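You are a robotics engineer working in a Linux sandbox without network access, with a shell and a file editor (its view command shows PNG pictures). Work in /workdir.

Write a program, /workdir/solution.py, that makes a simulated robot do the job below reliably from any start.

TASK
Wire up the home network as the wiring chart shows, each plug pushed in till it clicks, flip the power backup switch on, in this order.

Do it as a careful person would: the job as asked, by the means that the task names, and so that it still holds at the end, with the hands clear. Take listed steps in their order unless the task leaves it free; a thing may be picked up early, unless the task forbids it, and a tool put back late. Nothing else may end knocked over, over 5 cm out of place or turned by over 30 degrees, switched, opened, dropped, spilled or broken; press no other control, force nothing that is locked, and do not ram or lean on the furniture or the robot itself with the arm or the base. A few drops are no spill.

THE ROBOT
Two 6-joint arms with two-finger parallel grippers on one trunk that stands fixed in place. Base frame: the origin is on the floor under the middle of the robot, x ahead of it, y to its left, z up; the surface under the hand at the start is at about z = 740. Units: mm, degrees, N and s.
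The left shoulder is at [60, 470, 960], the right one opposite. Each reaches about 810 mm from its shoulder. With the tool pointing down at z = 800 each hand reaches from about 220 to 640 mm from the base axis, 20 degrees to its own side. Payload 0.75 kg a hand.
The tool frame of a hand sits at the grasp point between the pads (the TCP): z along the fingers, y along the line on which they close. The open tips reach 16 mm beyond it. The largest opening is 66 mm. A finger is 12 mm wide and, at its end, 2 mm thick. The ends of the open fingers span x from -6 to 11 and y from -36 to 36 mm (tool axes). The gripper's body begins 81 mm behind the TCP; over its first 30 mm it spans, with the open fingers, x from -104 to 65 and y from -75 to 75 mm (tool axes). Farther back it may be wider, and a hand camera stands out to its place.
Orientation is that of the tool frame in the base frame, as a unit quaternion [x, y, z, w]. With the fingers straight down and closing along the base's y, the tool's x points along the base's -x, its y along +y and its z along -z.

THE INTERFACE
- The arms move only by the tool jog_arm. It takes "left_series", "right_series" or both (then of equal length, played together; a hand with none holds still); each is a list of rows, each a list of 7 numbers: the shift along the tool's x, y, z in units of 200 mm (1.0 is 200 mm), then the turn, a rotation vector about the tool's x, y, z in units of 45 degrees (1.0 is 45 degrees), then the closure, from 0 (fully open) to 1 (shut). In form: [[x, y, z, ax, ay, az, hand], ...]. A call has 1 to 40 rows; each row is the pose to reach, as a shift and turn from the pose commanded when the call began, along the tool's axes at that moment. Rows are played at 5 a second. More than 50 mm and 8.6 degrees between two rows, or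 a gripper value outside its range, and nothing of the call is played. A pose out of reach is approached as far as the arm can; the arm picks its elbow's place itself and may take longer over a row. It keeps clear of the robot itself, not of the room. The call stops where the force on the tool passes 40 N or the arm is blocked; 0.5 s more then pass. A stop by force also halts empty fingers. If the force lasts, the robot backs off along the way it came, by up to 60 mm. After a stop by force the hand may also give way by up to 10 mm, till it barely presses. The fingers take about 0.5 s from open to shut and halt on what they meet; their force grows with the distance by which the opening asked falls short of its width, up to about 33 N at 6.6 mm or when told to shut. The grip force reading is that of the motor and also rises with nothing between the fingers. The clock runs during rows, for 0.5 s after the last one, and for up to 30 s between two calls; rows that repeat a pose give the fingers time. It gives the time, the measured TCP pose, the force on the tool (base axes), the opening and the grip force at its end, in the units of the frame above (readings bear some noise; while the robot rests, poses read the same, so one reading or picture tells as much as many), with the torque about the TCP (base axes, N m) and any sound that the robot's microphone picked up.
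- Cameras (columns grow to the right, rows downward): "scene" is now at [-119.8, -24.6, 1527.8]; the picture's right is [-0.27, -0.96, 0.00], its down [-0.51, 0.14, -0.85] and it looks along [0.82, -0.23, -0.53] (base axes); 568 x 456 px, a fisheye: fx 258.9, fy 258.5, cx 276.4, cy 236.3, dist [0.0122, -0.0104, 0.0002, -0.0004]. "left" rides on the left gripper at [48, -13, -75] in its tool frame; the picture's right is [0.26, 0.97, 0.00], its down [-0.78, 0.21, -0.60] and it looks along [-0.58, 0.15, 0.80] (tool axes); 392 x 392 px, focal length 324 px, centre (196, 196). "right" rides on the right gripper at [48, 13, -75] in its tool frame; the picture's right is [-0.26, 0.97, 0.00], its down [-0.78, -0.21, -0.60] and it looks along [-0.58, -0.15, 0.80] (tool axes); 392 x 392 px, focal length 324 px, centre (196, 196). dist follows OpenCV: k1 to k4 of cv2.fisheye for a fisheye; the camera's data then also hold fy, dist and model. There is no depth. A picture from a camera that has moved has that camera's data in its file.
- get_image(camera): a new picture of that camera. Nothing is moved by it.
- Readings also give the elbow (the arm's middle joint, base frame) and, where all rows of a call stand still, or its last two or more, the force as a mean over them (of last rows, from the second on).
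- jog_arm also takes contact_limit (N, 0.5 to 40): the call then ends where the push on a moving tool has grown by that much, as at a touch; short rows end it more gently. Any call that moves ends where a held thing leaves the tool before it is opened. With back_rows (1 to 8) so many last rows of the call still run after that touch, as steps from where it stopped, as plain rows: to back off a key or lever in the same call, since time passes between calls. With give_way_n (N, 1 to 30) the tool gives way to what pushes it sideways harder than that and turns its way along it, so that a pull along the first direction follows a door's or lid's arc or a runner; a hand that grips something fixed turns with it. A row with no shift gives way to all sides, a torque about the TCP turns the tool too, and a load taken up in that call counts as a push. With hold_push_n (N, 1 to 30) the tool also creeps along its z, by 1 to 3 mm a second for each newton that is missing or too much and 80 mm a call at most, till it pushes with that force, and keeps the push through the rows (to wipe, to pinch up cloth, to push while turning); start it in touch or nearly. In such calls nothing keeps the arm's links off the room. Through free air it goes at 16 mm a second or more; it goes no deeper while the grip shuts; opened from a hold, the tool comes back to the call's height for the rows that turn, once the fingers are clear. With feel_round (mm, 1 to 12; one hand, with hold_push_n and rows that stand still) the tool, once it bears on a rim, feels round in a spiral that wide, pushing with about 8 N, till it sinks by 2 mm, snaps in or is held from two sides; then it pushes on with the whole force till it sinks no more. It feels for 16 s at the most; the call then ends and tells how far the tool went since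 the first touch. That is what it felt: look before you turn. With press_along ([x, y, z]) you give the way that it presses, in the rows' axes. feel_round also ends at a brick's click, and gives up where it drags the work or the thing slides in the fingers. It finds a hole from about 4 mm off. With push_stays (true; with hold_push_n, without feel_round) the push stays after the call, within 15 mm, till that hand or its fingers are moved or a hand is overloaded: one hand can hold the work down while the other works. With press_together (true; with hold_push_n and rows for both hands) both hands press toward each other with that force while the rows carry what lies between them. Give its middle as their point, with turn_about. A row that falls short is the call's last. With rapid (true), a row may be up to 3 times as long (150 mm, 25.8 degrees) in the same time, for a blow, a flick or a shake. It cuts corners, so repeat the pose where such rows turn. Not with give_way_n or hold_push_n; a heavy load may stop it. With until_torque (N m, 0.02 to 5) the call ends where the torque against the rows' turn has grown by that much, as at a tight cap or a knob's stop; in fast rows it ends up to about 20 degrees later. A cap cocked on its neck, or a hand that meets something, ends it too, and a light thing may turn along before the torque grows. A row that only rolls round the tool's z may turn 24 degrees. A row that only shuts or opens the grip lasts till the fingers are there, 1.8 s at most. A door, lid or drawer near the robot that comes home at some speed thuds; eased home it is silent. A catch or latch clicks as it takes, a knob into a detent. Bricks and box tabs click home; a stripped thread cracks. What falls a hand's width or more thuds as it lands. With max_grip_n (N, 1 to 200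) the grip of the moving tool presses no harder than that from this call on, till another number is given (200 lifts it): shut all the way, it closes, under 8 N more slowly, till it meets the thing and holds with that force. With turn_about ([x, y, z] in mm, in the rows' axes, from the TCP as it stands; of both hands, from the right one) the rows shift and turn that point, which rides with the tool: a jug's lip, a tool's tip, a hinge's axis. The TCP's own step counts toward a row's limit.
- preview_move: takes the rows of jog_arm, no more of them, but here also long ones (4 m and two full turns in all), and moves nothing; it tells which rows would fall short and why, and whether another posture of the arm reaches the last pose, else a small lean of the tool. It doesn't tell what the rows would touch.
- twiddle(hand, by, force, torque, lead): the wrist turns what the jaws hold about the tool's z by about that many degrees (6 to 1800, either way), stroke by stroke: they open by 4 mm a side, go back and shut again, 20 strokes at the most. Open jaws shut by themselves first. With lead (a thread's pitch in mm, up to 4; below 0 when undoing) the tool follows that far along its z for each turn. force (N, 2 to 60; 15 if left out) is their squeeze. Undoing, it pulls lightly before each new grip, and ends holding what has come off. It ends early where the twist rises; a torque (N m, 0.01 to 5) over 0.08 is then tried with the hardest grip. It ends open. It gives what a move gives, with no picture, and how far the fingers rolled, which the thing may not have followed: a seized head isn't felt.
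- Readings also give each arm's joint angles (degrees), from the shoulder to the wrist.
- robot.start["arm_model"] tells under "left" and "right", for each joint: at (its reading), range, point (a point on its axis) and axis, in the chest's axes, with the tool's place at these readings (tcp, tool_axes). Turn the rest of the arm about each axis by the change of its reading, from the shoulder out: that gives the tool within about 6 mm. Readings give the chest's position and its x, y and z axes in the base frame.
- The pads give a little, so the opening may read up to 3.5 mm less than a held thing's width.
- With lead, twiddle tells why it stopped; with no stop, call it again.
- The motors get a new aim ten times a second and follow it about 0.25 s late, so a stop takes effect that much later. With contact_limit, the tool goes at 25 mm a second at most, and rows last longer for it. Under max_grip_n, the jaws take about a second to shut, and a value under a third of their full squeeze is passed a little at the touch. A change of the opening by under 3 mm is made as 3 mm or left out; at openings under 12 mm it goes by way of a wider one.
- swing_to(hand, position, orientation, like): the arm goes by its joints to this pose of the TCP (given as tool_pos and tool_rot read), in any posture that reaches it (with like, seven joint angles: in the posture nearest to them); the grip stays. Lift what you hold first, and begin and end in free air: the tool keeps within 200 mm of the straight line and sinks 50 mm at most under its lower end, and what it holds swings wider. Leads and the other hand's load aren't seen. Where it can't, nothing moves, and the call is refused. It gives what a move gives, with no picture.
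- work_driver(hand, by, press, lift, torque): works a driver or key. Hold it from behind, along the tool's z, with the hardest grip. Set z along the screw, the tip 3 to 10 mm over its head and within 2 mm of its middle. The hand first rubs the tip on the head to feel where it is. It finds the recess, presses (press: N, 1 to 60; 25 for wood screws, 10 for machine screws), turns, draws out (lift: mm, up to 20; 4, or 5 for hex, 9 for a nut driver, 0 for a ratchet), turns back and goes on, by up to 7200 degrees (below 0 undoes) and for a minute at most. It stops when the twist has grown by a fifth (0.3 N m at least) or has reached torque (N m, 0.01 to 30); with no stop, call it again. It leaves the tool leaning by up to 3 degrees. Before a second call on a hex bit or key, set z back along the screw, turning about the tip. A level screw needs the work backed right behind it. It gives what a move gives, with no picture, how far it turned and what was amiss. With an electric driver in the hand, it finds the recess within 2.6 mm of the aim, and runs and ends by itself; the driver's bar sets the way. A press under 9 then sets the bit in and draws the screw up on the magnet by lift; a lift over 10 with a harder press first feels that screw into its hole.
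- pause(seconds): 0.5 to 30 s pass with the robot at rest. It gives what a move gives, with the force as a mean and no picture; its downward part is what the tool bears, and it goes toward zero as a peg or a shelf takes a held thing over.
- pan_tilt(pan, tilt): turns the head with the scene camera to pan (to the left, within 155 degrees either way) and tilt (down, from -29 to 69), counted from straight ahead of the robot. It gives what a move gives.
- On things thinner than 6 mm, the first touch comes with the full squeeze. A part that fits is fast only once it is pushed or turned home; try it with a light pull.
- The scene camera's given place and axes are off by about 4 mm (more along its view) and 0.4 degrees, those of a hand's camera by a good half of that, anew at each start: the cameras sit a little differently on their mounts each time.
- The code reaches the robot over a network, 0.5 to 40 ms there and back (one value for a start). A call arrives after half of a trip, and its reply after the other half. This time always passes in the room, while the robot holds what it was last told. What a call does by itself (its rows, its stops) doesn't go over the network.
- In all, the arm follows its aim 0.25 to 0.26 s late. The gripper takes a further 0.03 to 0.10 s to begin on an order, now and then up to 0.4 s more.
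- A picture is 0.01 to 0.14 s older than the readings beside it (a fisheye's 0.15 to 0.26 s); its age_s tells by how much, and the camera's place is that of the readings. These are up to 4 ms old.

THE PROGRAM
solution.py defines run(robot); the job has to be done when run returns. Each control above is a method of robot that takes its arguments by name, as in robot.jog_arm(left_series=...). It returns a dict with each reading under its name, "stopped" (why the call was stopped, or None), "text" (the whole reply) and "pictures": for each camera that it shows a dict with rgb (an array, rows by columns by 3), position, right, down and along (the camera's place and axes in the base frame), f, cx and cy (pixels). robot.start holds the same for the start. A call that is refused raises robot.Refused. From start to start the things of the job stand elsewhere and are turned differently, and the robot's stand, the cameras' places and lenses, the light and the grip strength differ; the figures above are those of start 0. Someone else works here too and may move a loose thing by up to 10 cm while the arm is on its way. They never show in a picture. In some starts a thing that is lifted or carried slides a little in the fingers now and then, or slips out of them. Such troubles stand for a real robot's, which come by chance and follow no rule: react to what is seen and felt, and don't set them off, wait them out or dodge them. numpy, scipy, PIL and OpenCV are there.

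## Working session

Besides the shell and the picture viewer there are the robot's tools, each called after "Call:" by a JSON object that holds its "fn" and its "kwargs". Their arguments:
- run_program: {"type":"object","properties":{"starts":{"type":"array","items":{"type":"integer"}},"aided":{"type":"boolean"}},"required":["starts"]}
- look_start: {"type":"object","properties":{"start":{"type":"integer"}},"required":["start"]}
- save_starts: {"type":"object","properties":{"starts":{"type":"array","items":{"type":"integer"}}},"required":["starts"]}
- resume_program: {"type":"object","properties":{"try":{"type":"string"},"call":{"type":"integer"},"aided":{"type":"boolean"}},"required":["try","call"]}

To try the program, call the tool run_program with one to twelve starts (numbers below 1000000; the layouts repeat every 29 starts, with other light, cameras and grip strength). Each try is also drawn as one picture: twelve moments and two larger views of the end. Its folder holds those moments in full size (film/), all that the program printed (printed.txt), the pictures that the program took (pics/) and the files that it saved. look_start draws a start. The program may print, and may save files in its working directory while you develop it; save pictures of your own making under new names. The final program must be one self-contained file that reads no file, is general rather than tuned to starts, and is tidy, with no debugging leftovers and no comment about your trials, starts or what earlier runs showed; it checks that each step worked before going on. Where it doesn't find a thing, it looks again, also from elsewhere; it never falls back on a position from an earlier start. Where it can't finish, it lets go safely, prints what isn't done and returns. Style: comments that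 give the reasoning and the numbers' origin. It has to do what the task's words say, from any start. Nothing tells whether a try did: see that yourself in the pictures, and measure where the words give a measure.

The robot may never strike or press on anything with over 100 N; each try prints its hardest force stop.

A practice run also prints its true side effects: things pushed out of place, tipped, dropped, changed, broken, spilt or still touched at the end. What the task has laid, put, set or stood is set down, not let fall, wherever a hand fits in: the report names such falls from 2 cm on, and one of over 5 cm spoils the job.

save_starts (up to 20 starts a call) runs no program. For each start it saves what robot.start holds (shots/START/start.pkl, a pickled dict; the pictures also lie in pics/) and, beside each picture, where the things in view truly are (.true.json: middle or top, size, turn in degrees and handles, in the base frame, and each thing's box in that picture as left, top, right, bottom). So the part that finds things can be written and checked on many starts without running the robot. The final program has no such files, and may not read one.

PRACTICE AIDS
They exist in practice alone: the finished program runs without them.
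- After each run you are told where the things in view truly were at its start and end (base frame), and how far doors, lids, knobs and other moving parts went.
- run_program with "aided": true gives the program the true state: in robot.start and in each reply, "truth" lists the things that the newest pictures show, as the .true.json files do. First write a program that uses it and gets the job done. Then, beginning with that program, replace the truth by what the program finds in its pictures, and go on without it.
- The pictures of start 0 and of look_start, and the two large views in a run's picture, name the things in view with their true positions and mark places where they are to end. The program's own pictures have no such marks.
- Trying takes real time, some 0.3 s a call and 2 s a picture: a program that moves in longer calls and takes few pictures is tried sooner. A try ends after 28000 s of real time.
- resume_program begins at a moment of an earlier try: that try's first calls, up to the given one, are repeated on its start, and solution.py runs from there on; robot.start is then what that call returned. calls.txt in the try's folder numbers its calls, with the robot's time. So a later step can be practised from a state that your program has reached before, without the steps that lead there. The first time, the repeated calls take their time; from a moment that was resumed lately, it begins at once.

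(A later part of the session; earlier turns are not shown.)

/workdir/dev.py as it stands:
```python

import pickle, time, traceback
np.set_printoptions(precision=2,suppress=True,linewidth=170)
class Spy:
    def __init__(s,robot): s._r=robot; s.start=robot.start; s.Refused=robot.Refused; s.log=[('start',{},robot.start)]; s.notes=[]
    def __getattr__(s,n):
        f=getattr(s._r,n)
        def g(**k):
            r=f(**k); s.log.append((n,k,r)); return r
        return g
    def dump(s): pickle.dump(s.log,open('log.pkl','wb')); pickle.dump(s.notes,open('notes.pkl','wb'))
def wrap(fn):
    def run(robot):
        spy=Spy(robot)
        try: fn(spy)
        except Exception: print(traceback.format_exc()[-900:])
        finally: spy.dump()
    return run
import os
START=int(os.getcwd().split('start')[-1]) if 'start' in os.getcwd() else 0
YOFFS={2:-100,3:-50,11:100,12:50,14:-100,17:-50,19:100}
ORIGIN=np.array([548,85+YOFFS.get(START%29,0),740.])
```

```bash
cd /workdir && ls && wc -l src/*.py && cat j1.py && cat build.sh
```

```text
E.pkl
ba.py
ba2.pkl
ba2.py
ba3.py
base.py
boot.pkl
boot.py
build.sh
col.pkl
core.py
data.py
dev.py
e0.py
e1.py
e2.py
e3.py
e4.py
e5.py
e6.py
e7.py
e8.py
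ed.py
exp.py
fing.pkl
fing.py
fing2.py
j1.py
j2.py
kfit.py
kfit2.py
kin.py
l1.txt
l2.txt
lag.pkl
lag.py
loc.py
loc1.py
model.pkl
mos.py
pics
plot.py
poses.pkl
runs
sfm.py
sfm0.pkl
sfm1.pkl
shots
solution.py
src
src_019
src_020
src_022
src_026
src_027
start0
t1.py
t10.py
t11.py
t12.py
t13.py
t14.py
t15.py
t16.py
t17.py
t18.py
t19.py
t2.py
t20.py
t21.py
t22.py
t23.py
t24.py
t25.py
t26.py
t27.py
t28.py
t29.py
t3.py
t30.py
t31.py
t32.py
t4.py
t5.py
t6.py
t7.py
t8.py
t9.py
tools.py
tr.py
v
vec.py
   172 src/p0_head.py
   288 src/p1_row.py
   326 src/p2_arm.py
   266 src/p3_plugs.py
   173 src/p4_plan.py
   867 src/p5_job.py
  2092 total
import sys
def ypr(P): return Rotation.from_matrix(P[:3,:3]).as_euler('ZYX',degrees=True).round().astype(int)
Base=Job
FILM=True
ONLY=('yellow','black','orange')
class Job(Base):
    def __init__(s,r): Base.__init__(s,r);s.out=open('trace.txt','w')
    def say(s,*a): print(f"[{len(s.robot.log)-1}]",*a,file=s.out,flush=True)
    def err(s,col,P):
        r=[r for n,k,r in s.robot.log if n=='get_image'][-1];c=apply(P,((shape_of(col).nose-10)/2,0,0))
        T=[t for t in r.get('truth',[]) if t['name'].startswith(col) and t['name'].endswith('plug') and np.linalg.norm(t['centre']-ORIGIN-c)<25]
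        if not T: return None
        t=min(T,key=lambda t:np.linalg.norm(t['centre']-ORIGIN-c));return np.r_[turn(z=-heading(P))@(c-(t['centre']-ORIGIN)),ypr(P)[1]-(90-t['tilt'])].round(1)
    def observe(s,*a,**k):
        v=Base.observe(s,*a,**k);a=s.active;r=s.robot.log[-1][2]
        s.robot.notes.append(dict(call=len(s.robot.log)-1,tag=sys._getframe(1).f_code.co_name,hand=a.hand,rgb=r['pictures'][a.hand]['rgb'],camera=a.camera,tool=a.tool,mount=a.mount,free=v.known,opening=a.opening,truth=r.get('truth'),origin=ORIGIN,held=s.held and tuple(s.held),seated=dict(s.seated)))
        return v
    def plan_grasp(s,plug,k,arms=None):
        g=Base.plan_grasp(s,plug,k,arms)
        if arms: s.say('  lies',ypr(plug.pose),'err',s.err(plug.colour,plug.pose),g and (g.socket,round(g.opening)))
        return g
    def found(s): s.say('  found',[(p.colour[:3],*p.pose[:2,3].round().astype(int).tolist()) for p in s.loose])
    def survey(s): s.say('SWEEP 0');Base.survey(s);s.found()
    def sweep(s,col,c): s.say('SWEEP',col,c);Base.sweep(s,col,c);s.found()
    def draw_out(s,col,avoid):
        s.plan=None;n=len(s.robot.log)
        try: r=Base.draw_out(s,col,avoid)
        except Setback as e: s.say('DRAG',col,'SETBACK',e);raise
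        if r: s.say(f'DRAG {col} from call {n}',s.plan[0].hand,'off' if avoid.any() else '',[(*T[:2,3].round().astype(int).tolist(),round(s.plan[0].yaw(T))) for T in (s.plan[1][0],s.plan[1][1],s.plan[1][-1])],'->',[(*p.pose[:2,3].round().astype(int).tolist(),round(heading(p.pose))) for p in s.sighted(col)])
        return r
    def drag(s,*a):
        try: return Base.drag(s,*a)
        except Setback as e: s.say('DRAG  SETBACK',e);raise
    def tug(s,p,k):
        n=len(s.robot.log);s.plan=None;r=Base.tug(s,p,k)
        s.say(f'DRAG TUG {p.colour} from call {n}',p.pose[:2,3].round(),s.plan and [T[:2,3].round().astype(int).tolist() for T in s.plan[1]],'->',[(*p.pose[:2,3].round().astype(int).tolist(),round(heading(p.pose))) for p in s.sighted(p.colour)]);return r
    def plan_tug(s,*a): s.plan=Base.plan_tug(s,*a);return s.plan
    def lift_out(s):
        a=s.active;M=a.move;n=[]
        def move(T,*k,**kw):
            M(T,*k,**kw);P=T@s.held[1]
            if P[2,3]>300: n.append((*P[:3,3].round().astype(int).tolist(),ypr(P)[1].item()))
            if FILM and P[2,3]>70: cv2.imwrite(f'lift_{len(s.robot.log):04}.png',s.robot.get_image(camera='scene')['pictures']['scene']['rgb'][...,::-1])
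        a.move=move
        try: r=Base.lift_out(s)
        finally: del a.move
        s.say('  lay LIFT',*n,r);return r
    def wire(s,c):
        if c in ONLY: Base.wire(s,c)
    def plan_drag(s,*a): s.plan=Base.plan_drag(s,*a);return s.plan
    def take(s,plug,k,g):
        s.say('TAKE',plug.colour,plug.pose[:2,3].round(),f'yaw {heading(plug.pose):.0f} cost {g.cost:.1f} x{dict(s.sockets_for(plug)).get(k,-1):.1f} {g.arm.hand} p{np.degrees(np.arccos(-g.tool[2,2])):.0f}',g.socket and SOCKET_Y[g.socket],'room',plug.room.min(1),'cov',plug.covered.sum(),'end',3-len(s.open_sockets(plug.colour)))
        try: return Base.take(s,plug,k,g)
        except Setback as e: s.say('  SETBACK',e);raise
    def check_grip(s):
        try: Base.check_grip(s)
        finally:
            if s.holding(): s.say(f'  held w{s.active.opening:.1f} d',difference(inverse(s.held.gripped)@s.held[1],pose())[[0,1,2,4,5]].round(1),'err',s.err(s.held[0],s.active.tool@s.held[1]))
    def plug_in(s):
        try: return Base.plug_in(s)
        except Setback as e: s.say('  SETBACK',e);raise
    def push(s,*a):
        a0=s.active;P=a0.press;log=[]
        def press(t,sl,f,p): log.append((f[0],ypr(t@s.held[1])[1]));return P(t,sl,f,p)
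        a0.press=press
        try: r=Base.push(s,*a)
        finally: del a0.press
        s.say('  push',r[0],a[0],r[1] if r[1] is None else r[1].round(1),f"x {(s.active.tool@s.held[1])[0,3]+14:.1f}",*( [f'F{max(log)[0]:.0f}',f'tilt{log[-1][1]}'] if log else []));return r
    def lay_down(s,spot):
        s.say('  lay',spot[:2,3],round(heading(spot)));return Base.lay_down(s,spot)
    def inspect(s):
        global fit_seated
        F=fit_seated;log=[]
        def f(c,v,p):
            r=F(c,v,p);log.append(f'{c[:2]}{r[0][0,3]+14:.1f}/{r[1]:.2f}');return r
        fit_seated=f;pop=s.popped()
        try: Base.inspect(s)
        finally: fit_seated=F;s.say('CHECK','pop' if pop else '',*log,len(s.seated))
    def switch_is_on(s):
        r=Base.switch_is_on(s);s.say('SWITCH',r,s.active.heard[-20:]);return r
run=wrap(run)
#!/bin/bash
cd /workdir; cat src/p*.py > core.py
if [ -n "$1" ]; then cat core.py dev.py $1 > solution.py; else cp core.py solution.py; fi
```

```bash
cd /workdir && cat src/p5_job.py
```

```text
# ------------------------------------------------------------------------------------------------
# The job
# ------------------------------------------------------------------------------------------------
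# The rocker switch, by triangulation: its near end, which is pressed for on, and the red mark on
# its far end when it is off and when it is on.
ROCKER, MARK_OFF, MARK_ON = np.array([(51, 160, 75), (66, 160, 74.2), (64, 160, 77.5)])
# A plug in the fingers: its pose in the tool frame, as last seen and when the fingers had just
# shut; the socket that it is meant for; and its pose where it was taken.
Held = namedtuple('Held', 'colour pose gripped socket origin')


class Job:
    def __init__(self, robot):
        self.robot = robot
        self.arms = [Arm(robot, hand, pose()) for hand in ('left', 'right')]
        self.active = None
        self.middle = 0.0               # the row's y straight ahead of the robot
        self.seated = {}                # socket: colour
        self.loose = []                 # Sightings
        self.traces = {colour: np.zeros(PLAN.shape[:2], np.float32) for colour in CHART}
        self.bad_pinches = []           # places at which a cable could not be gripped
        self.held = None
        self.switched = False

    # ---- getting to know the place

    def prepare(self):
        """Finds the row, then lets each arm learn its errors from pictures of it."""
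        for arm in self.arms:           # out of the scene camera's way
            arm.move(tool_pose((300, 420 * arm.side, TABLE_Z + 310)))
        for pan, tilt in ((0, 48), (-15, 40), (15, 55)):
            self.robot.pan_tilt(pan=pan, tilt=tilt)
            row, score = find_row(self.robot.get_image(camera='scene')['pictures']['scene'])
            if score > .6:
                break
        else:
            raise Setback('the row of devices was not found')
        self.middle = -row[1, 3]
        for arm in self.arms:
            arm.row = row
            arm.adopt(arm.errors)
        for arm in self.arms[::-1]:
            self.use(arm)
            self.calibrate(arm)

    def calibrate(self, arm):
        # From high and safe to low and close, with all joints at various angles.
        views = [tool_pose((x, self.middle + y * arm.side, z), yaw * arm.side, pitch)
                 for x, y, z, yaw, pitch in (
                     (-150, 250, 170, 0, 10), (-100, 330, 130, -25, 5), (-110, 300, 70, -20, 30),
                     (-80, 200, 65, 20, 20), (-140, 130, 120, 25, 25), (-90, 60, 110, -20, 25),
                     (-60, 30, 60, 0, 35), (-160, 50, 70, -15, 20))]
        arm.move(views[0])
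        pictures = []
        for opening in (30, FULL_OPENING):
            arm.grip(opening)
            pictures.append((arm.picture(), arm.opening))
        arm.measure_mount(pictures)
        for view in views:
            arm.move(view)
            arm.orient(arm.picture(), arm.unhidden())
        if len(arm.fixes) < 5:
            raise Setback(f'the {arm.hand} hand could not make out the row')

    def park(self, arm):
        arm.travel(tool_pose((-220, self.middle + 420 * arm.side, 250)))

    def use(self, arm):
        """Only one arm works at a time; the other waits high up on its own side."""
        if self.active not in (None, arm):
            self.park(self.active)
        self.active = arm

    # ---- looking

    def observe(self, sockets_too=False):
        """Takes a picture with the working hand, and learns from the row in it."""
        arm = self.active
        rgb, known = arm.picture(), arm.unhidden()
        for socket, colour in self.seated.items():
            known &= ~silhouette(arm.camera, colour, home(socket), 4)
        own = self.held and silhouette(arm.camera, self.held.colour, arm.tool @ self.held.pose, 8)
        arm.orient(rgb, known & ~own if self.held else known)
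        return View(rgb, arm.camera, arm.unhidden() if sockets_too else known, sockets_too or bool(self.held))

    def face(self, point, distance, yaws=(0,), arms=None, steepest=-20):
        """Brings a hand's camera over a point, as steeply as it can be.  Tells whether one can."""
        arms = arms or sorted(self.arms, key=lambda arm: -arm.side * (point[1] - self.middle))
        for pitch, turned, arm in ((p, y, a) for p in range(steepest, 41, 10) for a in arms
                                   for y in (*yaws, -25 * a.side)):
            tool = tool_pose((0, 0, 0), turned, pitch)
            # The fingers hide the lower part of the picture, so the point goes above its middle.
            tool = pose(point - apply(tool @ arm.mount, (0, -.1 * distance, distance))) @ tool
            if tool[2, 3] > 65 and arm.reaches(tool) and not collides(
                    tool, FULL_OPENING, obstacles(self.seated), 12):
                self.use(arm)
                arm.travel(tool)
                if arm.opening < 50:
                    arm.grip(FULL_OPENING)
                return True
        return False

    def look(self, point, *how):
        """Looks down on a point and notes what lies around it.  Returns the View, or None."""
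        if not self.face(np.array(point, float), *how):
            return None
        view = self.observe()
        seen = view.at(view.table, plan_at(CABLE)) > .9
        for colour, trace in self.traces.items():
            trace[seen] = view.at(view.lead[colour], plan_at(CABLE))[seen]
        found = [plug for colour in CHART if self.open_sockets(colour)
                 for plug in view.loose_plugs(colour)]
        self.loose = found + [old for old in self.loose if not view.shows(old.pose) and not any(
            new.colour == old.colour and np.linalg.norm((new.pose - old.pose)[:2, 3]) < 25
            for new in found)]
        return view

    def open_sockets(self, colour):
        return [socket for socket in CHART[colour][1:] if socket not in self.seated]

    def sighted(self, colour):
        return [plug for plug in self.loose if plug.colour == colour]

    def forget(self, colour):
        self.loose = [plug for plug in self.loose if plug.colour != colour]
        self.traces[colour][:] = 0

    def missing(self, colour):
        return len(self.sighted(colour)) < len(self.open_sockets(colour))

    def search(self, colour, places):
        """Looks at one place after another till no loose plug of this colour is missing."""
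        for x, y in places:
            if self.missing(colour):
                self.look((x, y, 0), 290)

    def sweep(self, colour, yaw):
        """Searches the whole table, first along the lead's cable and before its socket."""
        self.forget(colour)
        socket = np.linalg.norm(PLAN - (-130, SOCKET_Y[self.open_sockets(colour)[0]]), axis=-1) < 2
        unseen = (np.abs(PLAN - (-170, 5)) < (155, 435)).all(-1)
        for _ in range(20):
            if not (self.missing(colour) and unseen.any()):
                return
            away = cv2.distanceTransform(np.uint8((self.traces[colour] < .5) & ~socket), cv2.DIST_L2, 3)
            x, y = PLAN[unseen][away[unseen].argmin()]
            unseen &= np.linalg.norm(PLAN - (x, y), axis=-1) > 50
            view = self.look((np.clip(x, -250, -60), y, 0), 290, [yaw])
            if view:                    # a plug is found only where 30 mm show all round it
                hidden = view.at(view.known, plan_at(CABLE)) < .9
                unseen &= widened(hidden, 30) | (np.linalg.norm(PLAN - view.camera[:2, 3], axis=-1) > 300)

    def survey(self):
        # Pictures from 290 mm span 340 mm, so places 150 mm apart show everything twice.
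        for y in np.arange(370, -400, -150):
            for x in (-250, -115):
                self.look((x, y, 0), 290)

    def course(self, colour):
        """The places that a lead covers: the largest patch of its colour, bridged where others
        cross it.  That leaves out shadows which pass for black."""
        mask = cv2.morphologyEx((self.traces[colour] > .5).astype(np.uint8), cv2.MORPH_OPEN, np.ones((2, 2)))
        labels = cv2.connectedComponents(cv2.dilate(mask, np.ones((17, 17))))[1] * mask
        return PLAN[labels == np.bincount(labels[labels > 0], minlength=2)[1:].argmax() + 1]

    def clutter(self, colour):
        """A map of what is in a lead's way: the other leads, and all under the finished ones."""
        others = sum(trace for name, trace in self.traces.items() if name != colour)
        loops = [under_loop(name) for name in CHART if name != colour and not self.open_sockets(name)]
        return np.clip(others + sum(loops), 0, 1)

    # ---- dragging leads into the open

    def open_end(self, colour):
        """The place midway between a loose lead's plugs."""
        plugs, course = [plug.pose[:2, 3] for plug in self.sighted(colour)], self.course(colour)
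        return np.mean(plugs if len(plugs) == 2 else course[course[:, 0] > course[:, 0].max() - 50], 0)

    def pinch_pose(self, arm, yaw, pitch, place, leans):
        """The hand on a cable; near the robot it has to lean away from the trunk.  Or None."""
        tools = (pinch(place, yaw, pitch, lean) for lean in leans)
        return next((tool for tool in tools if arm.reaches(tool, WRIST_REACH - 10)
                     and not collides(tool, 20, obstacles(self.seated))), None)

    def ways_to_pinch(self, place, direction, arms):
        """The arms, yaws and pitches with which a cable can be pinched, best first."""
        # Of the two ways round, the hand takes the one that points away from its own side.
        ways = [(arm, wrapped(2 * (direction + 70 * arm.side)) / 2 - 70 * arm.side, pitch)
                for pitch in (0, 20, -20, 35)
                for arm in sorted(arms, key=lambda arm: -arm.side * (place[1] - self.middle))]
        # Leaning by more than 10 degrees, the upper finger would pass over the cable.
        return [way for way in ways if self.pinch_pose(*way, place, (0, 10)) is not None]

    def pinches(self, colour, arms):
        """Places near a U's bend, best first, each with the arms, yaws and pitches to pinch it."""
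        course = self.course(colour)
        merit = (np.linalg.norm(course - self.open_end(colour), axis=1)
                 - 400 * on_plan(cv2.blur(self.clutter(colour), (25, 25)), course)
                 - 5 * np.maximum(0, EDGE - course[:, 0]))
        for place in self.bad_pinches:
            merit[np.linalg.norm(course - place, axis=1) < 15] = 0
        while merit.max() > 80:         # nearer to the plugs, the U no longer follows as a whole
            near = np.linalg.norm(course - course[merit.argmax()], axis=1) < 11
            merit[near] = 0
            place = course[near].mean(0)
            along = np.linalg.svd(course[near] - place)[2][0]
            ways = self.ways_to_pinch(place, np.degrees(np.arctan2(along[1], along[0])), arms)
            if ways:
                yield place, ways

    def useful_drags(self, colour, bend, avoid):
        """The drags that leave a lead's plugs easier to take than now, best first.

        The lead has to get off the places that are marked in the map `avoid`.
        """
        course, front, clutter = self.course(colour), self.open_end(colour), self.clutter(colour)
        away = np.linalg.norm(course - bend, axis=1)
        ends = course[away > min(np.linalg.norm(front - bend), away.max()) - 35]
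        crowding, others = cv2.blur(clutter, (41, 41)), widened(clutter, 12)
        sockets = np.array([(0, SOCKET_Y[socket]) for socket in CHART[colour][1:]])
        _, helper, pitch = self.inserters(colour, CHART[colour][1])[0]

        def trouble(drag):
            plugs, whole = dragged(ends[::8], drag), dragged(course[::8], drag)
            middle = dragged(front, drag)
            pointing = middle - drag.places[-1]
            tool = tool_pose((*plugs.mean(0), 20), np.degrees(np.arctan2(pointing[1], pointing[0])), pitch)
            # When the first end is plugged in, the other one is pulled to within 220 mm of it.
            way = max(sockets - middle, key=np.linalg.norm)
            pulled = plugs + way * max(0, 1 - 220 / np.linalg.norm(way))
            return (30 * on_plan(crowding, plugs, 1).mean() + 6 * on_plan(clutter, whole, 1).mean()
                    + 2.5 * on_plan(crowding, pulled, 1).mean() + max(0, np.linalg.norm(way) - 270) / 60
                    + ramp(helper.stretch(tool), WRIST_REACH - 60, WRIST_REACH)
                    + 3 * ramp(plugs[:, 0].min(), EDGE + 70, EDGE + 20)
                    + min(5, on_plan(avoid, whole).sum()))

        def effort(drag):
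            sweeping = np.mean([on_plan(others, dragged(course[::8], drag, k)).mean() for k in range(11, 32, 4)])
            return (1 + np.linalg.norm(np.diff(drag.places, axis=0), axis=1).sum() / 600
                    + drag.squeeze / 15 + 10 * sweeping)

        as_it_lies = trouble(Drag([bend], [0], 0))
        options = [(trouble(drag) + effort(drag), drag) for drag in drags(bend, front)]
        return [drag for cost, drag in sorted(options, key=lambda option: option[0])[:25] if cost < as_it_lies]

    def plan_drag(self, colour, avoid, arms):
        """The arm and its poses for dragging a lead to a better place, or None."""
        if len(self.course(colour)) < 400:      # less than a third of a lead
            return None
        for bend, ways in islice(self.pinches(colour, arms), 3):
            options = self.useful_drags(colour, bend, avoid)
            if not options:
                break
            for drag, (arm, yaw, pitch) in product(options, ways):
                tools = list(takewhile(lambda tool: tool is not None, (
                    self.pinch_pose(arm, yaw + drag.turns[k], pitch, drag.places[k], (0, 10, 20, 30))
                    for k in (31, 23, 15, 7, 0))))
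                if len(tools) == 5:
                    return arm, tools[::-1]
        return None

    def draw_out(self, colour, avoid):
        """Drags a lead by its bend, if that helps.  Tells whether it touched the lead."""
        plan = self.plan_drag(colour, avoid, self.arms)
        if plan:
            arm, tools = plan
            self.look((*tools[0][:2, 3], 0), 220, [arm.yaw(tools[0])], [arm])
            plan = self.plan_drag(colour, avoid, [arm])
        if plan is None:
            return False
        arm, tools = plan
        front = self.open_end(colour)
        end = self.drag(colour, arm, tools, 18)     # the fingertips pass over loose plugs
        plugs = apply(end @ inverse(tools[0]), (*front, 0))[:2]
        self.look((*(end[:2, 3] + 2 * plugs) / 3, 0), 290)
        self.look((*(2 * end[:2, 3] + plugs) / 3, 0), 290)
        self.search(colour, [plugs, front])
        return True

    def drag(self, colour, arm, tools, height):
        """Pinches a cable at the first pose and takes it through the others, lifted by `height`.

        Returns the pose at which it was let go.
        """
        try:
            self.hover(arm, tools[0], height + 12)
            self.come_down(Grasp(0, arm, pose((0, 0, -1)) @ tools[0], 18, None), CABLE + 3)
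< truncated lines 290-560 >
...= np.degrees(np.arctan2(y - bend[1], x - bend[0]))
            cost = (20 * mess[x - PLAN[0, 0, 0], y - PLAN[0, 0, 1]] + abs(x + 130) / 300
                    + (abs(y - plug[1, 3]) + abs(y - SOCKET_Y[socket])) / 300
                    + abs(np.hypot(x - bend[0], y - bend[1]) - 170) / (60 if fixed else 200)
                    + sum(2 * ramp(np.hypot(x, y - end), 190, 130) for end in fixed))
            spots += [(cost + abs(off) / (40 if fixed else 200), (x, y), natural + off)
                      for off in (-40, -20, 0, 20, 40)]
        for _, place, yaw in sorted(spots):
            spot = pose((*place, shape_of(colour).height / 2), turn(z=yaw))
            if (arm.stretch(spot @ grip) < WRIST_REACH and any(
                    other.stretch(spot @ hold(colour, pitch)) < WRIST_REACH - 20 for _, other, pitch in ways)
                    and arm.reaches(spot @ grip)):
                return spot
        return pose((-230, self.middle + 30 * arm.side, shape_of(colour).height / 2))

    def lay_down(self, spot):
        arm = self.active
        tool = spot @ inverse(self.held.pose)
        tool = pose((0, 0, max(0, .8 - lowest_tip(tool, 0)))) @ tool
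        arm.travel(pose((0, 0, 20)) @ tool, 80)
        arm.move(pose((0, 0, 5)) @ tool, step=6)
        arm.move(tool, step=3)
        self.let_go()

    def let_go(self):
        """Opens the fingers and rises; if a cable holds them back, it tries to slip it off."""
        arm, self.held = self.active, None
        for opening, aside in ((arm.opening + 12, 0), (45, 0), (14, 20), (14, -40)):
            arm.grip(opening)
            try:
                if aside:
                    arm.move(pose((0, aside, 0)) @ arm.tool, step=8)
                arm.move(pose((-8, 0, 50)) @ arm.tool, step=12)
                return
            except Setback:
                continue
        raise Setback(f'the {arm.hand} hand is caught')

    # ---- plugging in

    def push(self, offset):
        """One try at the socket with the tip set off by (y, z).  Returns how it ended, and where."""
        arm, (colour, held, _, socket, _) = self.active, self.held
        nose = shape_of(colour).nose
        tip = held @ pose((BODY / 2 + nose, 0, 0))
        mouth = np.array([0, SOCKET_Y[socket], SOCKET_Z])
        goal = pose(mouth + (0, *offset))
        # Once all joints have taken up their slack in a run-up, small steps stay within 0.5 mm.
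        arm.move(pose((-24, 0, 0)) @ goal @ inverse(tip))
        slack = []
        for _ in range(20):
            off = difference(arm.tool @ tip, goal)
            if off[0] > (-2.2 if np.hypot(*off[1:3]) < .9 else -1):
                break
            if not arm.nudge(np.r_[3.5 if off[0] < -8 else 1.5 if off[0] < -2.2 else .6, -.4 * off[1:]]):
                return 'blocked', None
            slack.append(arm.lag)
        if np.hypot(*off[1:3]) > 1.3 or len(slack) < 3:
            return 'blocked', None
        slack, force, landed = np.mean(slack[-3:], 0), 0.0, None
        clicks = arm.heard.count('snap')
        # A nose that has gone in askew jams, and is freed by rocking the plug about its tip.
        tilt, tilts = 0, [2, 4, 6, 3, 0, -2, -4, -6, -3, 0]
        for _ in range(50):
            before = (arm.tool @ tip)[:3, 3]
            # Outside, the tip is steered to the goal; inside, the socket guides it.
            aside = (goal[:3, 3] - before) * [0, .5, .5] * (before[0] < 1.2)
            target = pose(before + aside + (1.2, 0, 0), turn(y=tilt)) @ inverse(tip)
            going = arm.press(target, slack, (force, 0, 0), before)
            now = (arm.tool @ tip)[:3, 3] - mouth
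            if landed is None and now[0] > -.3:
                landed = now[1:]
            if arm.heard.count('snap') > clicks:
                if going:               # a last push, to be sure that it is all the way in
                    arm.press(pose((.6, 0, 0)) @ arm.tool, slack, (min(force, 12), 0, 0), before)
                break
            # On a device's front the tip gives by under 1 mm; with 11 N it is 4 mm into a socket.
            if not going or not tilts or (now[0] < 2.4 and force > 11):
                break
            if force > 19 and now[0] - before[0] < .5:
                tilt = tilts.pop(0)
            # The arm's spring is about 2.6 N per mm: what the step fell short is asked as force.
            # Sockets take up to 19 N, and with the joints' friction 40 N stop the arm.
            force = np.clip(force + 2.6 * (1.2 - (now[0] - before[0])), 0, 21)
        arm.aim(arm.angles)
        clicked = arm.heard.count('snap') > clicks and now[0] > nose - 7
        return 'home' if clicked else 'missed' if now[0] < 2.4 else 'stuck', now[1:] if landed is None else landed

    def back_off(self):
        arm = self.active
        arm.move(pose((-8, 0, 0)) @ arm.tool, step=2)
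        away = -BODY / 2 - shape_of(self.held.colour).nose - 42 - (arm.tool @ self.held.pose)[0, 3]
        arm.move(pose((away, 0, 0)) @ arm.tool, step=6)

    def plug_in(self):
        """Pushes the held plug home.  After a miss the likeliest place left is tried next."""
        arm, colour, socket = self.active, self.held.colour, self.held.socket
        places = lattice(np.arange(-5, 5.1, .25), np.arange(-6, 6.1, .25), [0])[:, :2]
        belief = (1 + (places ** 2 / [1.0, 1.7]).sum(1) / 3) ** -2.5

        def catches(landed):            # a socket's funnel takes a tip that is 1.5 mm off
            return ramp(np.abs(places - landed).max(1), 2.0, 1.0)

        offset, endings = np.zeros(2), Counter()
        while endings.total() < 9 and endings['stuck'] < 2 and endings['missed'] < 5:
            self.check_grip()
            tool = home(socket) @ inverse(self.held.pose)
            if not arm.reaches(tool, 600) or collides(tool, arm.opening, obstacles([]), -1):
                raise Setback('the plug has tipped in the fingers')
            ending, landed = self.push(offset)
            if ending == 'home':
                self.seated[socket] = colour
                self.let_go()
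                return
            endings[ending] += 1
            if ending != 'blocked':
                belief = belief * (1 - (.9 if ending == 'missed' else .3) * catches(landed))
                offset = max(places[::7], key=lambda place: belief @ catches(place))
            self.back_off()
        raise Setback('the plug would not go in')

    def handle(self, plug, socket, grasp):
        """Takes a plug and plugs it in or lays it down, then looks where its lead has got to.

        Tells whether all went as planned.
        """
        arm, colour, went_well = grasp.arm, plug.colour, True
        places = [other.pose[:2, 3] for other in self.sighted(colour) if other is not plug]
        try:
            grasp = self.take(plug, socket, grasp)
            if self.liftable(colour):
                places.insert(0, self.lift_out())
            if grasp.socket:
                before = pose((-shape_of(colour).nose - 42, 0, 0)) @ home(socket)
                arm.travel(before @ inverse(self.held.pose), 90)
                self.plug_in()
        except Setback as setback:
            print(f'{colour} plug: {setback}')
            went_well = False
        self.forget(colour)
        if socket not in self.seated:
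            places[:0] = self.put_down() + [plug.pose[:2, 3]]
        # An end that is dragged follows the other one.
        between = (plug.pose[1, 3] + SOCKET_Y[socket]) / 2
        self.search(colour, places + [(-130, between), (-220, plug.pose[1, 3])])
        return went_well

    def put_down(self):
        """Empties the working hand and lifts it.  Returns the place of a plug that it let go."""
        arm = self.active
        if self.holding():
            spot = self.free_spot()
            try:
                self.lay_down(spot)
                return [spot[:2, 3]]
            except Setback as setback:  # then it goes down right where it is
                print(f'Setback: {setback}')
                arm.move(pose((0, 0, min(0, 3 - lowest_tip(arm.tool, 0)))) @ arm.tool, step=6)
        places = [arm.tool[:2, 3]] if self.held else []
        if self.held or arm.tool[2, 3] < 60:
            self.let_go()
        return places

    def wire(self, colour):
        """Works on one lead till both its ends are in, or till it seems no use."""
        sweeps, tugs, mishaps, drags_tried, close = 0, 0, 0, Counter(), None
        for _ in range(24):
            if not self.open_sockets(colour) or sweeps > 2 or self.popped():
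                return
            plug, socket, grasp = self.choose(colour, close)
            ready = self.liftable(colour) and grasp and grasp.cost < 5 and mishaps < 2
            if not ready and self.make_room(colour, drags_tried):
                continue
            if plug and not ready and tugs < 3 and (
                    grasp is None or mishaps > 1 or (plug.view is close and self.caught(plug, socket))):
                tugs, mishaps = tugs + 1, 0
                if self.tug(plug, socket):
                    continue
            if grasp is None:
                self.sweep(colour, (0, -40, 40)[sweeps])
                sweeps += 1
            elif plug.view is close:
                mishaps += not self.handle(plug, socket, grasp)
            else:                       # things move, so a plug is taken only after a close look
                close = self.look(plug.pose[:3, 3], 190, [heading(plug.pose)], [grasp.arm])
                self.loose = [other for other in self.loose if other is not plug]

    # ---- checking

    def popped(self):
        return any('pop' in arm.heard for arm in self.arms)

    def inspect(self):
        """Looks at every plug in its socket; one that has come out has to be plugged in again."""
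        for arm in self.arms:
            arm.heard = ''
        view = None
        for socket in sorted(self.seated, key=lambda socket: -self.active.side * SOCKET_Y[socket]):
            colour, fits = self.seated[socket], [(home(socket), 0)]
            for yaw in (None, 0, 35, -35):      # at first, the last picture may do
                if yaw is not None and self.face(home(socket)[:3, 3] - (0, 40 * self.active.side, 0), 190, [yaw]):
                    view = self.observe(sockets_too=True)
                if view and view.shows(home(socket)):
                    fits.append(fit_seated(colour, view, home(socket)))
                    if fits[-1][1] > .7 and fits[-1][0][0, 3] > -BODY / 2 - 2:
                        break
            else:
                plug, agreement = max(fits, key=lambda fit: fit[1])
                if agreement < .5:
                    del self.seated[socket]
                elif plug[0, 3] < -BODY / 2 - 2:
                    self.reseat(socket, plug)
                    view = None

    def reseat(self, socket, plug):
        """Takes a plug that hangs half out of its socket and pushes it home again."""
        colour = self.seated.pop(socket)
        _, arm, pitch = self.inserters(colour, socket)[0]
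        shape = shape_of(colour)
        grasp = Grasp(0, arm, plug @ hold(colour, pitch), shape.width + 10, socket)
        self.hover(arm, grasp.tool, 40)
        self.come_down(grasp, shape.height)
        self.seize(colour, plug, socket)
        self.back_off()
        self.plug_in()

    def wire_all(self):
        """Wires lead after lead.  The sockets are inspected at the end, and after any pop."""
        self.survey()
        tries, inspected = Counter(), False
        for _ in range(40):
            todo = [colour for colour in CHART if self.open_sockets(colour) and tries[colour] < 3]
            try:
                if self.popped() or not (todo or inspected):
                    self.inspect()
                    inspected = True
                elif todo:
                    tries[todo[0]] += 1
                    inspected = False
                    self.wire(todo[0])
                else:
                    return
            except Setback as setback:
                print(f'Setback: {setback}')
                self.put_down()

    # ---- the switch

    def switch_is_on(self):
        """Tells by the red mark, which rises by 3 mm; seen from a low angle that shifts it."""
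        arm = self.active
        if not self.face(MARK_ON, 170, [0], [arm], 20):
            raise Setback('the switch can\'t be looked at')
        rgb = arm.picture()
        arm.orient(rgb, arm.unhidden())
        pixels = project(arm.camera, lattice(np.arange(58, 74, .25), np.arange(154, 166, .25), [75]))
        colours = sample(rgb.astype(np.float32), pixels[None])[0] + 8
        red = np.log(colours[:, 0] / colours[:, 1])
        weight = np.clip(red - (np.median(red) + red.max()) / 2, 0, None) + 1e-9
        off, on = np.linalg.norm(project(arm.camera, [MARK_OFF, MARK_ON]) - weight @ pixels / weight.sum(), axis=1)
        return on < off

    def flip_switch(self):
        """Presses the rocker's near end down with the shut fingertips, mm by mm, till it clicks."""
        arm = self.arms[0]
        self.use(arm)
        # Pitched like this, the tips touch with one corner and the hand stays off the chart.
        tool = tool_pose((0, 0, 0), 0, 25)
        tool = pose(ROCKER - apply(tool, FINGER[2])) @ tool
        self.switch_is_on()             # its picture lets the arm learn this posture
        for _ in range(3):
            arm.travel(pose((0, 0, 25)) @ tool)
            arm.grip(0)
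            arm.move(pose((0, 0, 9)) @ tool, step=6)
            arm.nudge(difference(pose((0, 0, 6)) @ tool, arm.tool))
            clicks = arm.heard.count('click')
            for _ in range(12):         # 6 mm of way, then at most 15 N on the arm's spring
                step = difference(tool, arm.tool) / 2
                if not arm.nudge(np.r_[step[:2], -1, step[3:]]) or arm.heard.count('click') > clicks:
                    break
            arm.move(pose((0, 0, 30)) @ arm.tool, step=8)
            self.switched = self.switch_is_on()
            if self.switched:
                return

    def withdraw(self):
        """Lays down whatever is held and takes the working hand away from the table."""
        if self.active:
            self.put_down()
            self.park(self.active)


def run(robot):
    job = Job(robot)
    try:
        job.prepare()
        job.wire_all()
        if len(job.seated) == 2 * len(CHART):   # the power comes on only when all is wired
            job.flip_switch()
    except Setback as setback:
        print(f'Stopped: {setback}')
    try:
        job.withdraw()
    except Setback as setback:
        print(f'The hand could not be withdrawn: {setback}')
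    undone = [f'{colour} lead to {device} {label}' for colour in CHART
              for device, label in job.open_sockets(colour)] + ['power backup switch'] * (not job.switched)
    print('Not done: ' + ', '.join(undone) if undone else 'All leads are plugged in and the switch is on.')
```

```bash
cd /workdir && sed -n 285,565p src/p5_job.py
```

```text
        Returns the pose at which it was let go.
        """
        try:
            self.hover(arm, tools[0], height + 12)
            self.come_down(Grasp(0, arm, pose((0, 0, -1)) @ tools[0], 18, None), CABLE + 3)
            arm.grip(0)
            if not 1 < arm.opening < CABLE + 2:
                raise Setback(f'the fingers closed to {arm.opening:.1f} mm on the cable')
            for tool in tools:
                if np.linalg.norm(difference(pose((0, 0, height)) @ tool, arm.tool)) > 10:
                    arm.move(pose((0, 0, height)) @ tool, step=12)
            arm.move(pose((0, 0, 5)) @ tools[-1], step=5)
        except Setback as setback:
            print(f'{colour} lead: {setback}')
            self.bad_pinches.append(tools[0][:2, 3])
        end = arm.tool
        self.forget(colour)
        self.let_go()
        return end

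    def make_room(self, colour, tries):
        """Drags a lead into the open, or another one off its plugs.  Tells whether it did."""
        # Only a plug, or cables side by side, fill two thirds of such a square.
        plugs = cv2.blur(self.traces[colour], (13, 13)) > .67
        hampered = plugs & self.missing(colour)
        for plug in self.sighted(colour):
            if min(place[0] for place in finger_places(plug)) > 2:
                hampered |= np.linalg.norm(PLAN - plug.pose[:2, 3], axis=-1) < BODY / 2
        jobs = [] if keyed(colour) else [(colour, np.zeros_like(plugs))]
        jobs += [(other, widened(plugs, 25)) for other in CHART
                 if other != colour and (self.traces[other] * widened(hampered, 9)).sum() > 25]
        for name, avoid in jobs:
            if len(self.open_sockets(name)) == 2 and tries[name] < 3:
                tries[name] += 1
                if self.draw_out(name, avoid):
                    return True
        return False

    # ---- getting past finished leads

    def loops_beside(self, socket):
        """The finished leads, but for those that hang round this socket."""
        return [colour for colour in CHART if not self.open_sockets(colour) and np.prod(
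            [SOCKET_Y[end] - SOCKET_Y[socket] for end in CHART[colour][1:]]) > 0]

    def caught(self, plug, socket):
        """How far (mm) behind a plug its cable last passes under such a lead, or 0.

        A plug that is carried off from there hooks that lead and pulls it out of its socket.
        """
        own = self.traces[plug.colour]
        places = cable_behind(own, plug.pose)[0]
        places = np.linspace(places, np.vstack([places[1:], places[-1:]]), 5, False, axis=1).reshape(-1, 2)
        loops = sum((self.traces[colour] for colour in self.loops_beside(socket)), 0 * own)
        under = np.flatnonzero((on_plan(loops, places) > .5) & (on_plan(own, places) < .5))
        return under[-1] if len(under) > 1 else 0

    def plan_tug(self, plug, socket, arms):
        """The arm and its poses for pulling a plug back to where its cable lies clear, or None."""
        places, yaws = cable_behind(self.traces[plug.colour], plug.pose)
        others = np.uint8(sum(self.traces.values()) > .5)
        cv2.polylines(others, [np.int32(places - PLAN[0, 0])[:, ::-1].copy()], False, 0, 10)
        behind = 5 * np.arange(len(places))
        costs = (40 * on_plan(cv2.blur(np.float32(others), (31, 31)), places, 1) + behind / 80
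                 + 3 * ramp(places[:, 0], -90, -40) + 9 * (on_plan(self.traces[plug.colour], places) < .5)
                 + 9 * (behind < self.caught(plug, socket) + 25))
        for place in self.bad_pinches:
            costs[np.linalg.norm(places - place, axis=1) < 15] = 9
        for k in takewhile(lambda k: costs[k] < 6, np.argsort(costs)):
            end = places[k] + toward(yaws[k]) * min(behind[k] + BODY + SLEEVE, 120)
            # The shortest cables are 310 mm long; a fifth of what is left has to stay slack.
            if not EDGE < end[0] < -60 or any(
                    np.hypot(*end - (-BODY - SLEEVE, SOCKET_Y[fixed])) > .8 * (310 - behind[k])
                    for fixed, colour in self.seated.items() if colour == plug.colour):
                continue
            for way in self.ways_to_pinch(places[k], yaws[k], arms):
                tools = [self.pinch_pose(*way, place, (0, 10)) for place in (places[k], end)]
                if tools[1] is not None:
                    return way[0], tools
        return None

    def tug(self, plug, socket):
        """Pulls a plug out of a tight place by its cable.  Tells whether it touched the lead."""
        self.look(apply(plug.pose, (-80, 0, 0)), 220)
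        plan = self.plan_tug(plug, socket, self.arms)
        if plan is None:
            return False
        arm, tools = plan
        self.drag(plug.colour, arm, tools, 35)      # the fingertips pass over hanging cables
        self.look((*tools[0][:2, 3], 0), 290)
        self.search(plug.colour, [plug.pose[:2, 3], tools[1][:2, 3]])
        return True

    def carrying(self, place, yaw):
        """The hand's pose with the held plug at a place, or None.  Tipping it up gives more reach."""
        tools = (pose(place, turn(z=yaw) @ turn(y=-tip)) @ inverse(self.held.pose) for tip in (0, 20, 40))
        return next(filter(self.active.reaches, tools), None)

    def lift_out(self):
        """Lifts the held lead till it hangs free, which slips it out of the others and untwists it,
        and lays it out behind the finished ones.  Returns where its free end is to be expected."""
        arm, (colour, held, _, socket, origin) = self.active, self.held
        side, height = outward(colour, socket), HANGING[CHART[colour][0]]

        def first_in_reach(*steps):     # farther to the arm's own side if need be
            for shift in np.arange(0, 501, 25) * arm.side:
                tools = [self.carrying((x, y + shift, z), yaw) for x, y, z, yaw in steps]
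                if all(tool is not None for tool in tools):
                    return shift, tools
            raise Setback('the lead can\'t be lifted out')

        _, (over,) = first_in_reach((np.clip(origin[0, 3], -230, -160), origin[1, 3], height, 0))
        shift, (high, low) = first_in_reach((-220, SOCKET_Y[socket] - 130 * side, height, 45 * side),
                                            (-185, SOCKET_Y[socket] + 100 * side, 75, 35 * side))
        arm.travel(over, 70)
        arm.move(high)
        arm.move(low)
        self.held = self.held._replace(origin=low @ held)
        return landing(colour, socket) + (0, shift)

    # ---- choosing

    def inserters(self, colour, socket):
        """The arms and pitches with which a plug can be pushed into a socket, best first."""
        ways = []
        for arm, pitch in product(self.arms, PITCHES):
            tool = home(socket) @ hold(colour, pitch)
            cost = abs(pitch - PITCHES[0]) / 100 + max(0, arm.stretch(tool) - 555) / 25
            if cost < 1.7 and arm.reaches(tool, 600) and not collides(tool, 20, obstacles([])):
                ways.append((cost, arm, pitch))
        return sorted(ways, key=lambda way: way[0])

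    def sockets_for(self, plug):
        """The sockets that a plug may go to, each with a cost."""
        colour, sockets = plug.colour, self.open_sockets(plug.colour)
        if self.liftable(colour):
            crowding = cv2.blur(self.clutter(colour), (61, 141))
            return [(socket, 8 * on_plan(crowding, landing(colour, socket))[0]) for socket in sockets]
        rest = [other.pose[:2, 3] for other in self.sighted(colour)
                if other is not plug] or self.course(colour)
        if len(sockets) == 1 or not len(rest):
            return [(sockets[0], 3 * bool(self.caught(plug, sockets[0])))]
        # The left end of a U gets the left socket.  An end that is carried across the other one
        # twists the lead, which then rolls that one over or stands up in a coil.
        left = turn(z=heading(plug.pose))[:2, 1]
        side = np.copysign(1, (plug.pose[:2, 3] - np.mean(rest, 0)) @ left)
        socket = max(sockets, key=lambda socket: side * SOCKET_Y[socket])
        crossing = ramp(side * (plug.pose[:2, 3] - home(socket)[:2, 3]) @ left, 0, 90)
        return [(socket, 12 * crossing + 3 * bool(self.caught(plug, socket)))]

    def liftable(self, colour):
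        """Whether a lead may be lifted out: it is loose, and it doesn't matter how its plugs land."""
        return not keyed(colour) and len(self.open_sockets(colour)) == 2

    def plan_grasp(self, plug, socket, arms=None):
        """The cheapest grasp of a loose plug, or None."""
        boxes = obstacles(self.seated)
        ways = [(*way, socket) for way in self.inserters(plug.colour, socket)]
        ways += [(2 + abs(pitch - 26) / 100, arm, pitch, None) for arm in self.arms
                 for pitch in (26, 34, 42, 10, 0, -15)]
        options = [(cost + effort, arm, aim if low < CABLE else None, (pitch, along, low, room))
                   for cost, along, low, room in finger_places(plug)
                   for effort, arm, pitch, aim in ways if arm in (arms or self.arms)]
        for cost, arm, aim, how in sorted(options, key=lambda option: option[0]):
            tool, opening = tool_at(plug, *how)
            if (arm.stretch(tool) < WRIST_REACH and not collides(tool, opening, boxes)
                    and arm.reaches(tool) and arm.reaches(pose((0, 0, 30)) @ tool, WRIST_REACH + 5)):
                return Grasp(cost, arm, tool, opening, aim)
        return None

    def choose(self, colour, close):
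        """The end of a lead to take next, its socket and its grasp; None for what there isn't."""
        choices = [(100, None, None, None)]
        for plug in self.sighted(colour):
            for socket, cost in self.sockets_for(plug):
                grasp = self.plan_grasp(plug, socket)
                # A plug in the close view needs no second look.
                choices.append((cost + (grasp.cost if grasp else 50) - .6 * (plug.view is close),
                                plug, socket, grasp))
        return min(choices, key=lambda choice: choice[0])[1:]

    # ---- taking and laying down

    def take(self, plug, socket, grasp):
        """Grips a plug that has just been looked at, and lifts it.  Returns the grasp used."""
        arm, colour = grasp.arm, plug.colour
        # The view from above gave the plug's place.  One from the side tells its tilt, which has
        # to be right within 3 degrees or the nose jams, and one from behind its roll.
        views = [plug.view]
        yaws = sorted(heading(plug.pose) + np.array([-65, 65]),
                      key=lambda yaw: abs(wrapped(yaw - arm.bearing(grasp.tool))))
        if self.face(plug.pose[:3, 3], 200, yaws, [arm], 0):
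            views.append(self.observe())
        self.hover(arm, grasp.tool, 28)
        views.append(self.observe())
        lying, agreement = max((fit_lying(colour, views, plug.pose, 8, roll) for roll in (-15, 15)),
                               key=lambda fit: fit[1])
        if agreement < .7:
            raise Setback('the plug is no longer where it was')
        grasp = self.plan_grasp(plug._replace(pose=lying), socket, [arm])
        if grasp is None:
            raise Setback('the plug lies so that the hand can\'t take it')
        self.come_down(grasp, shape_of(colour).height)
        self.seize(colour, lying, socket)
        if plug.covered[ALONG > 0].any() or lying[0, 3] > -70:      # out from under what is over it
            arm.move(pose(turn(z=heading(lying)) @ (-25, 0, 6)) @ arm.tool, step=8)
        arm.move(pose((0, 0, 45)) @ arm.tool, step=12)
        return grasp

    def hover(self, arm, tool, height):
        """Brings a hand over a pose.  It comes shut, so no raised cable gets between the fingers."""
        self.use(arm)
        arm.grip(2)
        arm.travel(pose((0, 0, height)) @ tool, 90)

    def come_down(self, grasp, height):
        """Opens the fingers just over the top of a thing, and lowers them beside it."""
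        arm, up = grasp.arm, np.cross(grasp.tool[:3, 1], np.cross((0, 0, 1), grasp.tool[:3, 1]))
        arm.move(pose(up * (height + 5)) @ grasp.tool)
        arm.nudge(difference(pose(up * (height + 2.5)) @ grasp.tool, arm.tool))
        arm.grip(grasp.opening)
        arm.nudge(difference(pose(up * (height - 1)) @ grasp.tool, arm.tool))
        free = arm.support
        for above in np.linspace(height - 1, 0, 4)[1:]:
            if arm.support < free + 8:
                arm.nudge(difference(pose(up * above) @ grasp.tool, arm.tool) * [.5, .5, 1, .5, .5, .5])
        for _ in range(3):              # fingers that bear on the table can't shut
            if arm.support > free + 8:
                arm.nudge(np.r_[up, 0, 0, 0])
        arm.lag = np.clip(arm.lag, -SLACK, SLACK)

    def seize(self, colour, plug, socket):
        arm = self.active
        arm.grip(0)
        # The pads give by about 1 mm.  A wider grip has caught a cable as well.
        if not -2.5 < arm.opening - shape_of(colour).width < 1:
            raise Setback(f'the fingers closed to {arm.opening:.1f} mm on the plug')
        # The fingers have centred the plug and turned it into their plane.
        seen = inverse(arm.tool) @ plug
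        tilt = np.degrees(np.arctan2(-seen[2, 0], seen[0, 0]))
        gripped = pose(seen[:3, 3] * [1, 0, 1], turn(y=tilt))
        self.held = Held(colour, gripped, gripped, socket, plug)

    def holding(self):
        return self.held and self.active.opening > shape_of(self.held.colour).width - 3.5

    def check_grip(self):
        """Measures the held plug anew, and makes sure that it still sits as it was gripped."""
        arm, colour, gripped = self.active, self.held.colour, self.held.gripped
        if not self.holding():
            raise Setback('the plug slipped out of the fingers')
        view = self.observe()
        plug, agreement = fit_held(colour, view, arm.tool @ gripped)
        if agreement < .75:
            plug, agreement = fit_held(colour, view, arm.tool @ gripped, 5)
        self.held = self.held._replace(pose=inverse(arm.tool) @ plug)
        slip = difference(self.held.pose, gripped)
        if agreement < .6 or np.linalg.norm(slip[:3]) > 4 or np.linalg.norm(slip[3:]) > 8:
            raise Setback('the plug has shifted in the fingers')

    def free_spot(self):
        """A clear place where the held plug can be laid, and taken again for its socket.

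        A cable that is bent or pushed together throws its plug about, so the plug is swung round
        the lead's middle, about 170 mm behind where it lay.
        """
        arm, (colour, held, _, socket, plug) = self.active, self.held
        grip = inverse(held)
        mess = cv2.blur(self.clutter(colour), (39, 61)) + 2 * cv2.blur(self.clutter(colour), (23, 41))
        ways = self.inserters(colour, socket)
        ways = [way for way in ways if way[0] < ways[0][0] + .3]
        bend = apply(plug, (-170, 0, 0))
        fixed = [SOCKET_Y[end] for end in CHART[colour][1:] if end in self.seated]
        spots = []
        for x, y in lattice(np.arange(-280, -75, 10), np.arange(-400, 400, 8), [0])[:, :2].astype(int):
            natural = np.degrees(np.arctan2(y - bend[1], x - bend[0]))
            cost = (20 * mess[x - PLAN[0, 0, 0], y - PLAN[0, 0, 1]] + abs(x + 130) / 300
                    + (abs(y - plug[1, 3]) + abs(y - SOCKET_Y[socket])) / 300
                    + abs(np.hypot(x - bend[0], y - bend[1]) - 170) / (60 if fixed else 200)
                    + sum(2 * ramp(np.hypot(x, y - end), 190, 130) for end in fixed))
            spots += [(cost + abs(off) / (40 if fixed else 200), (x, y), natural + off)
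```

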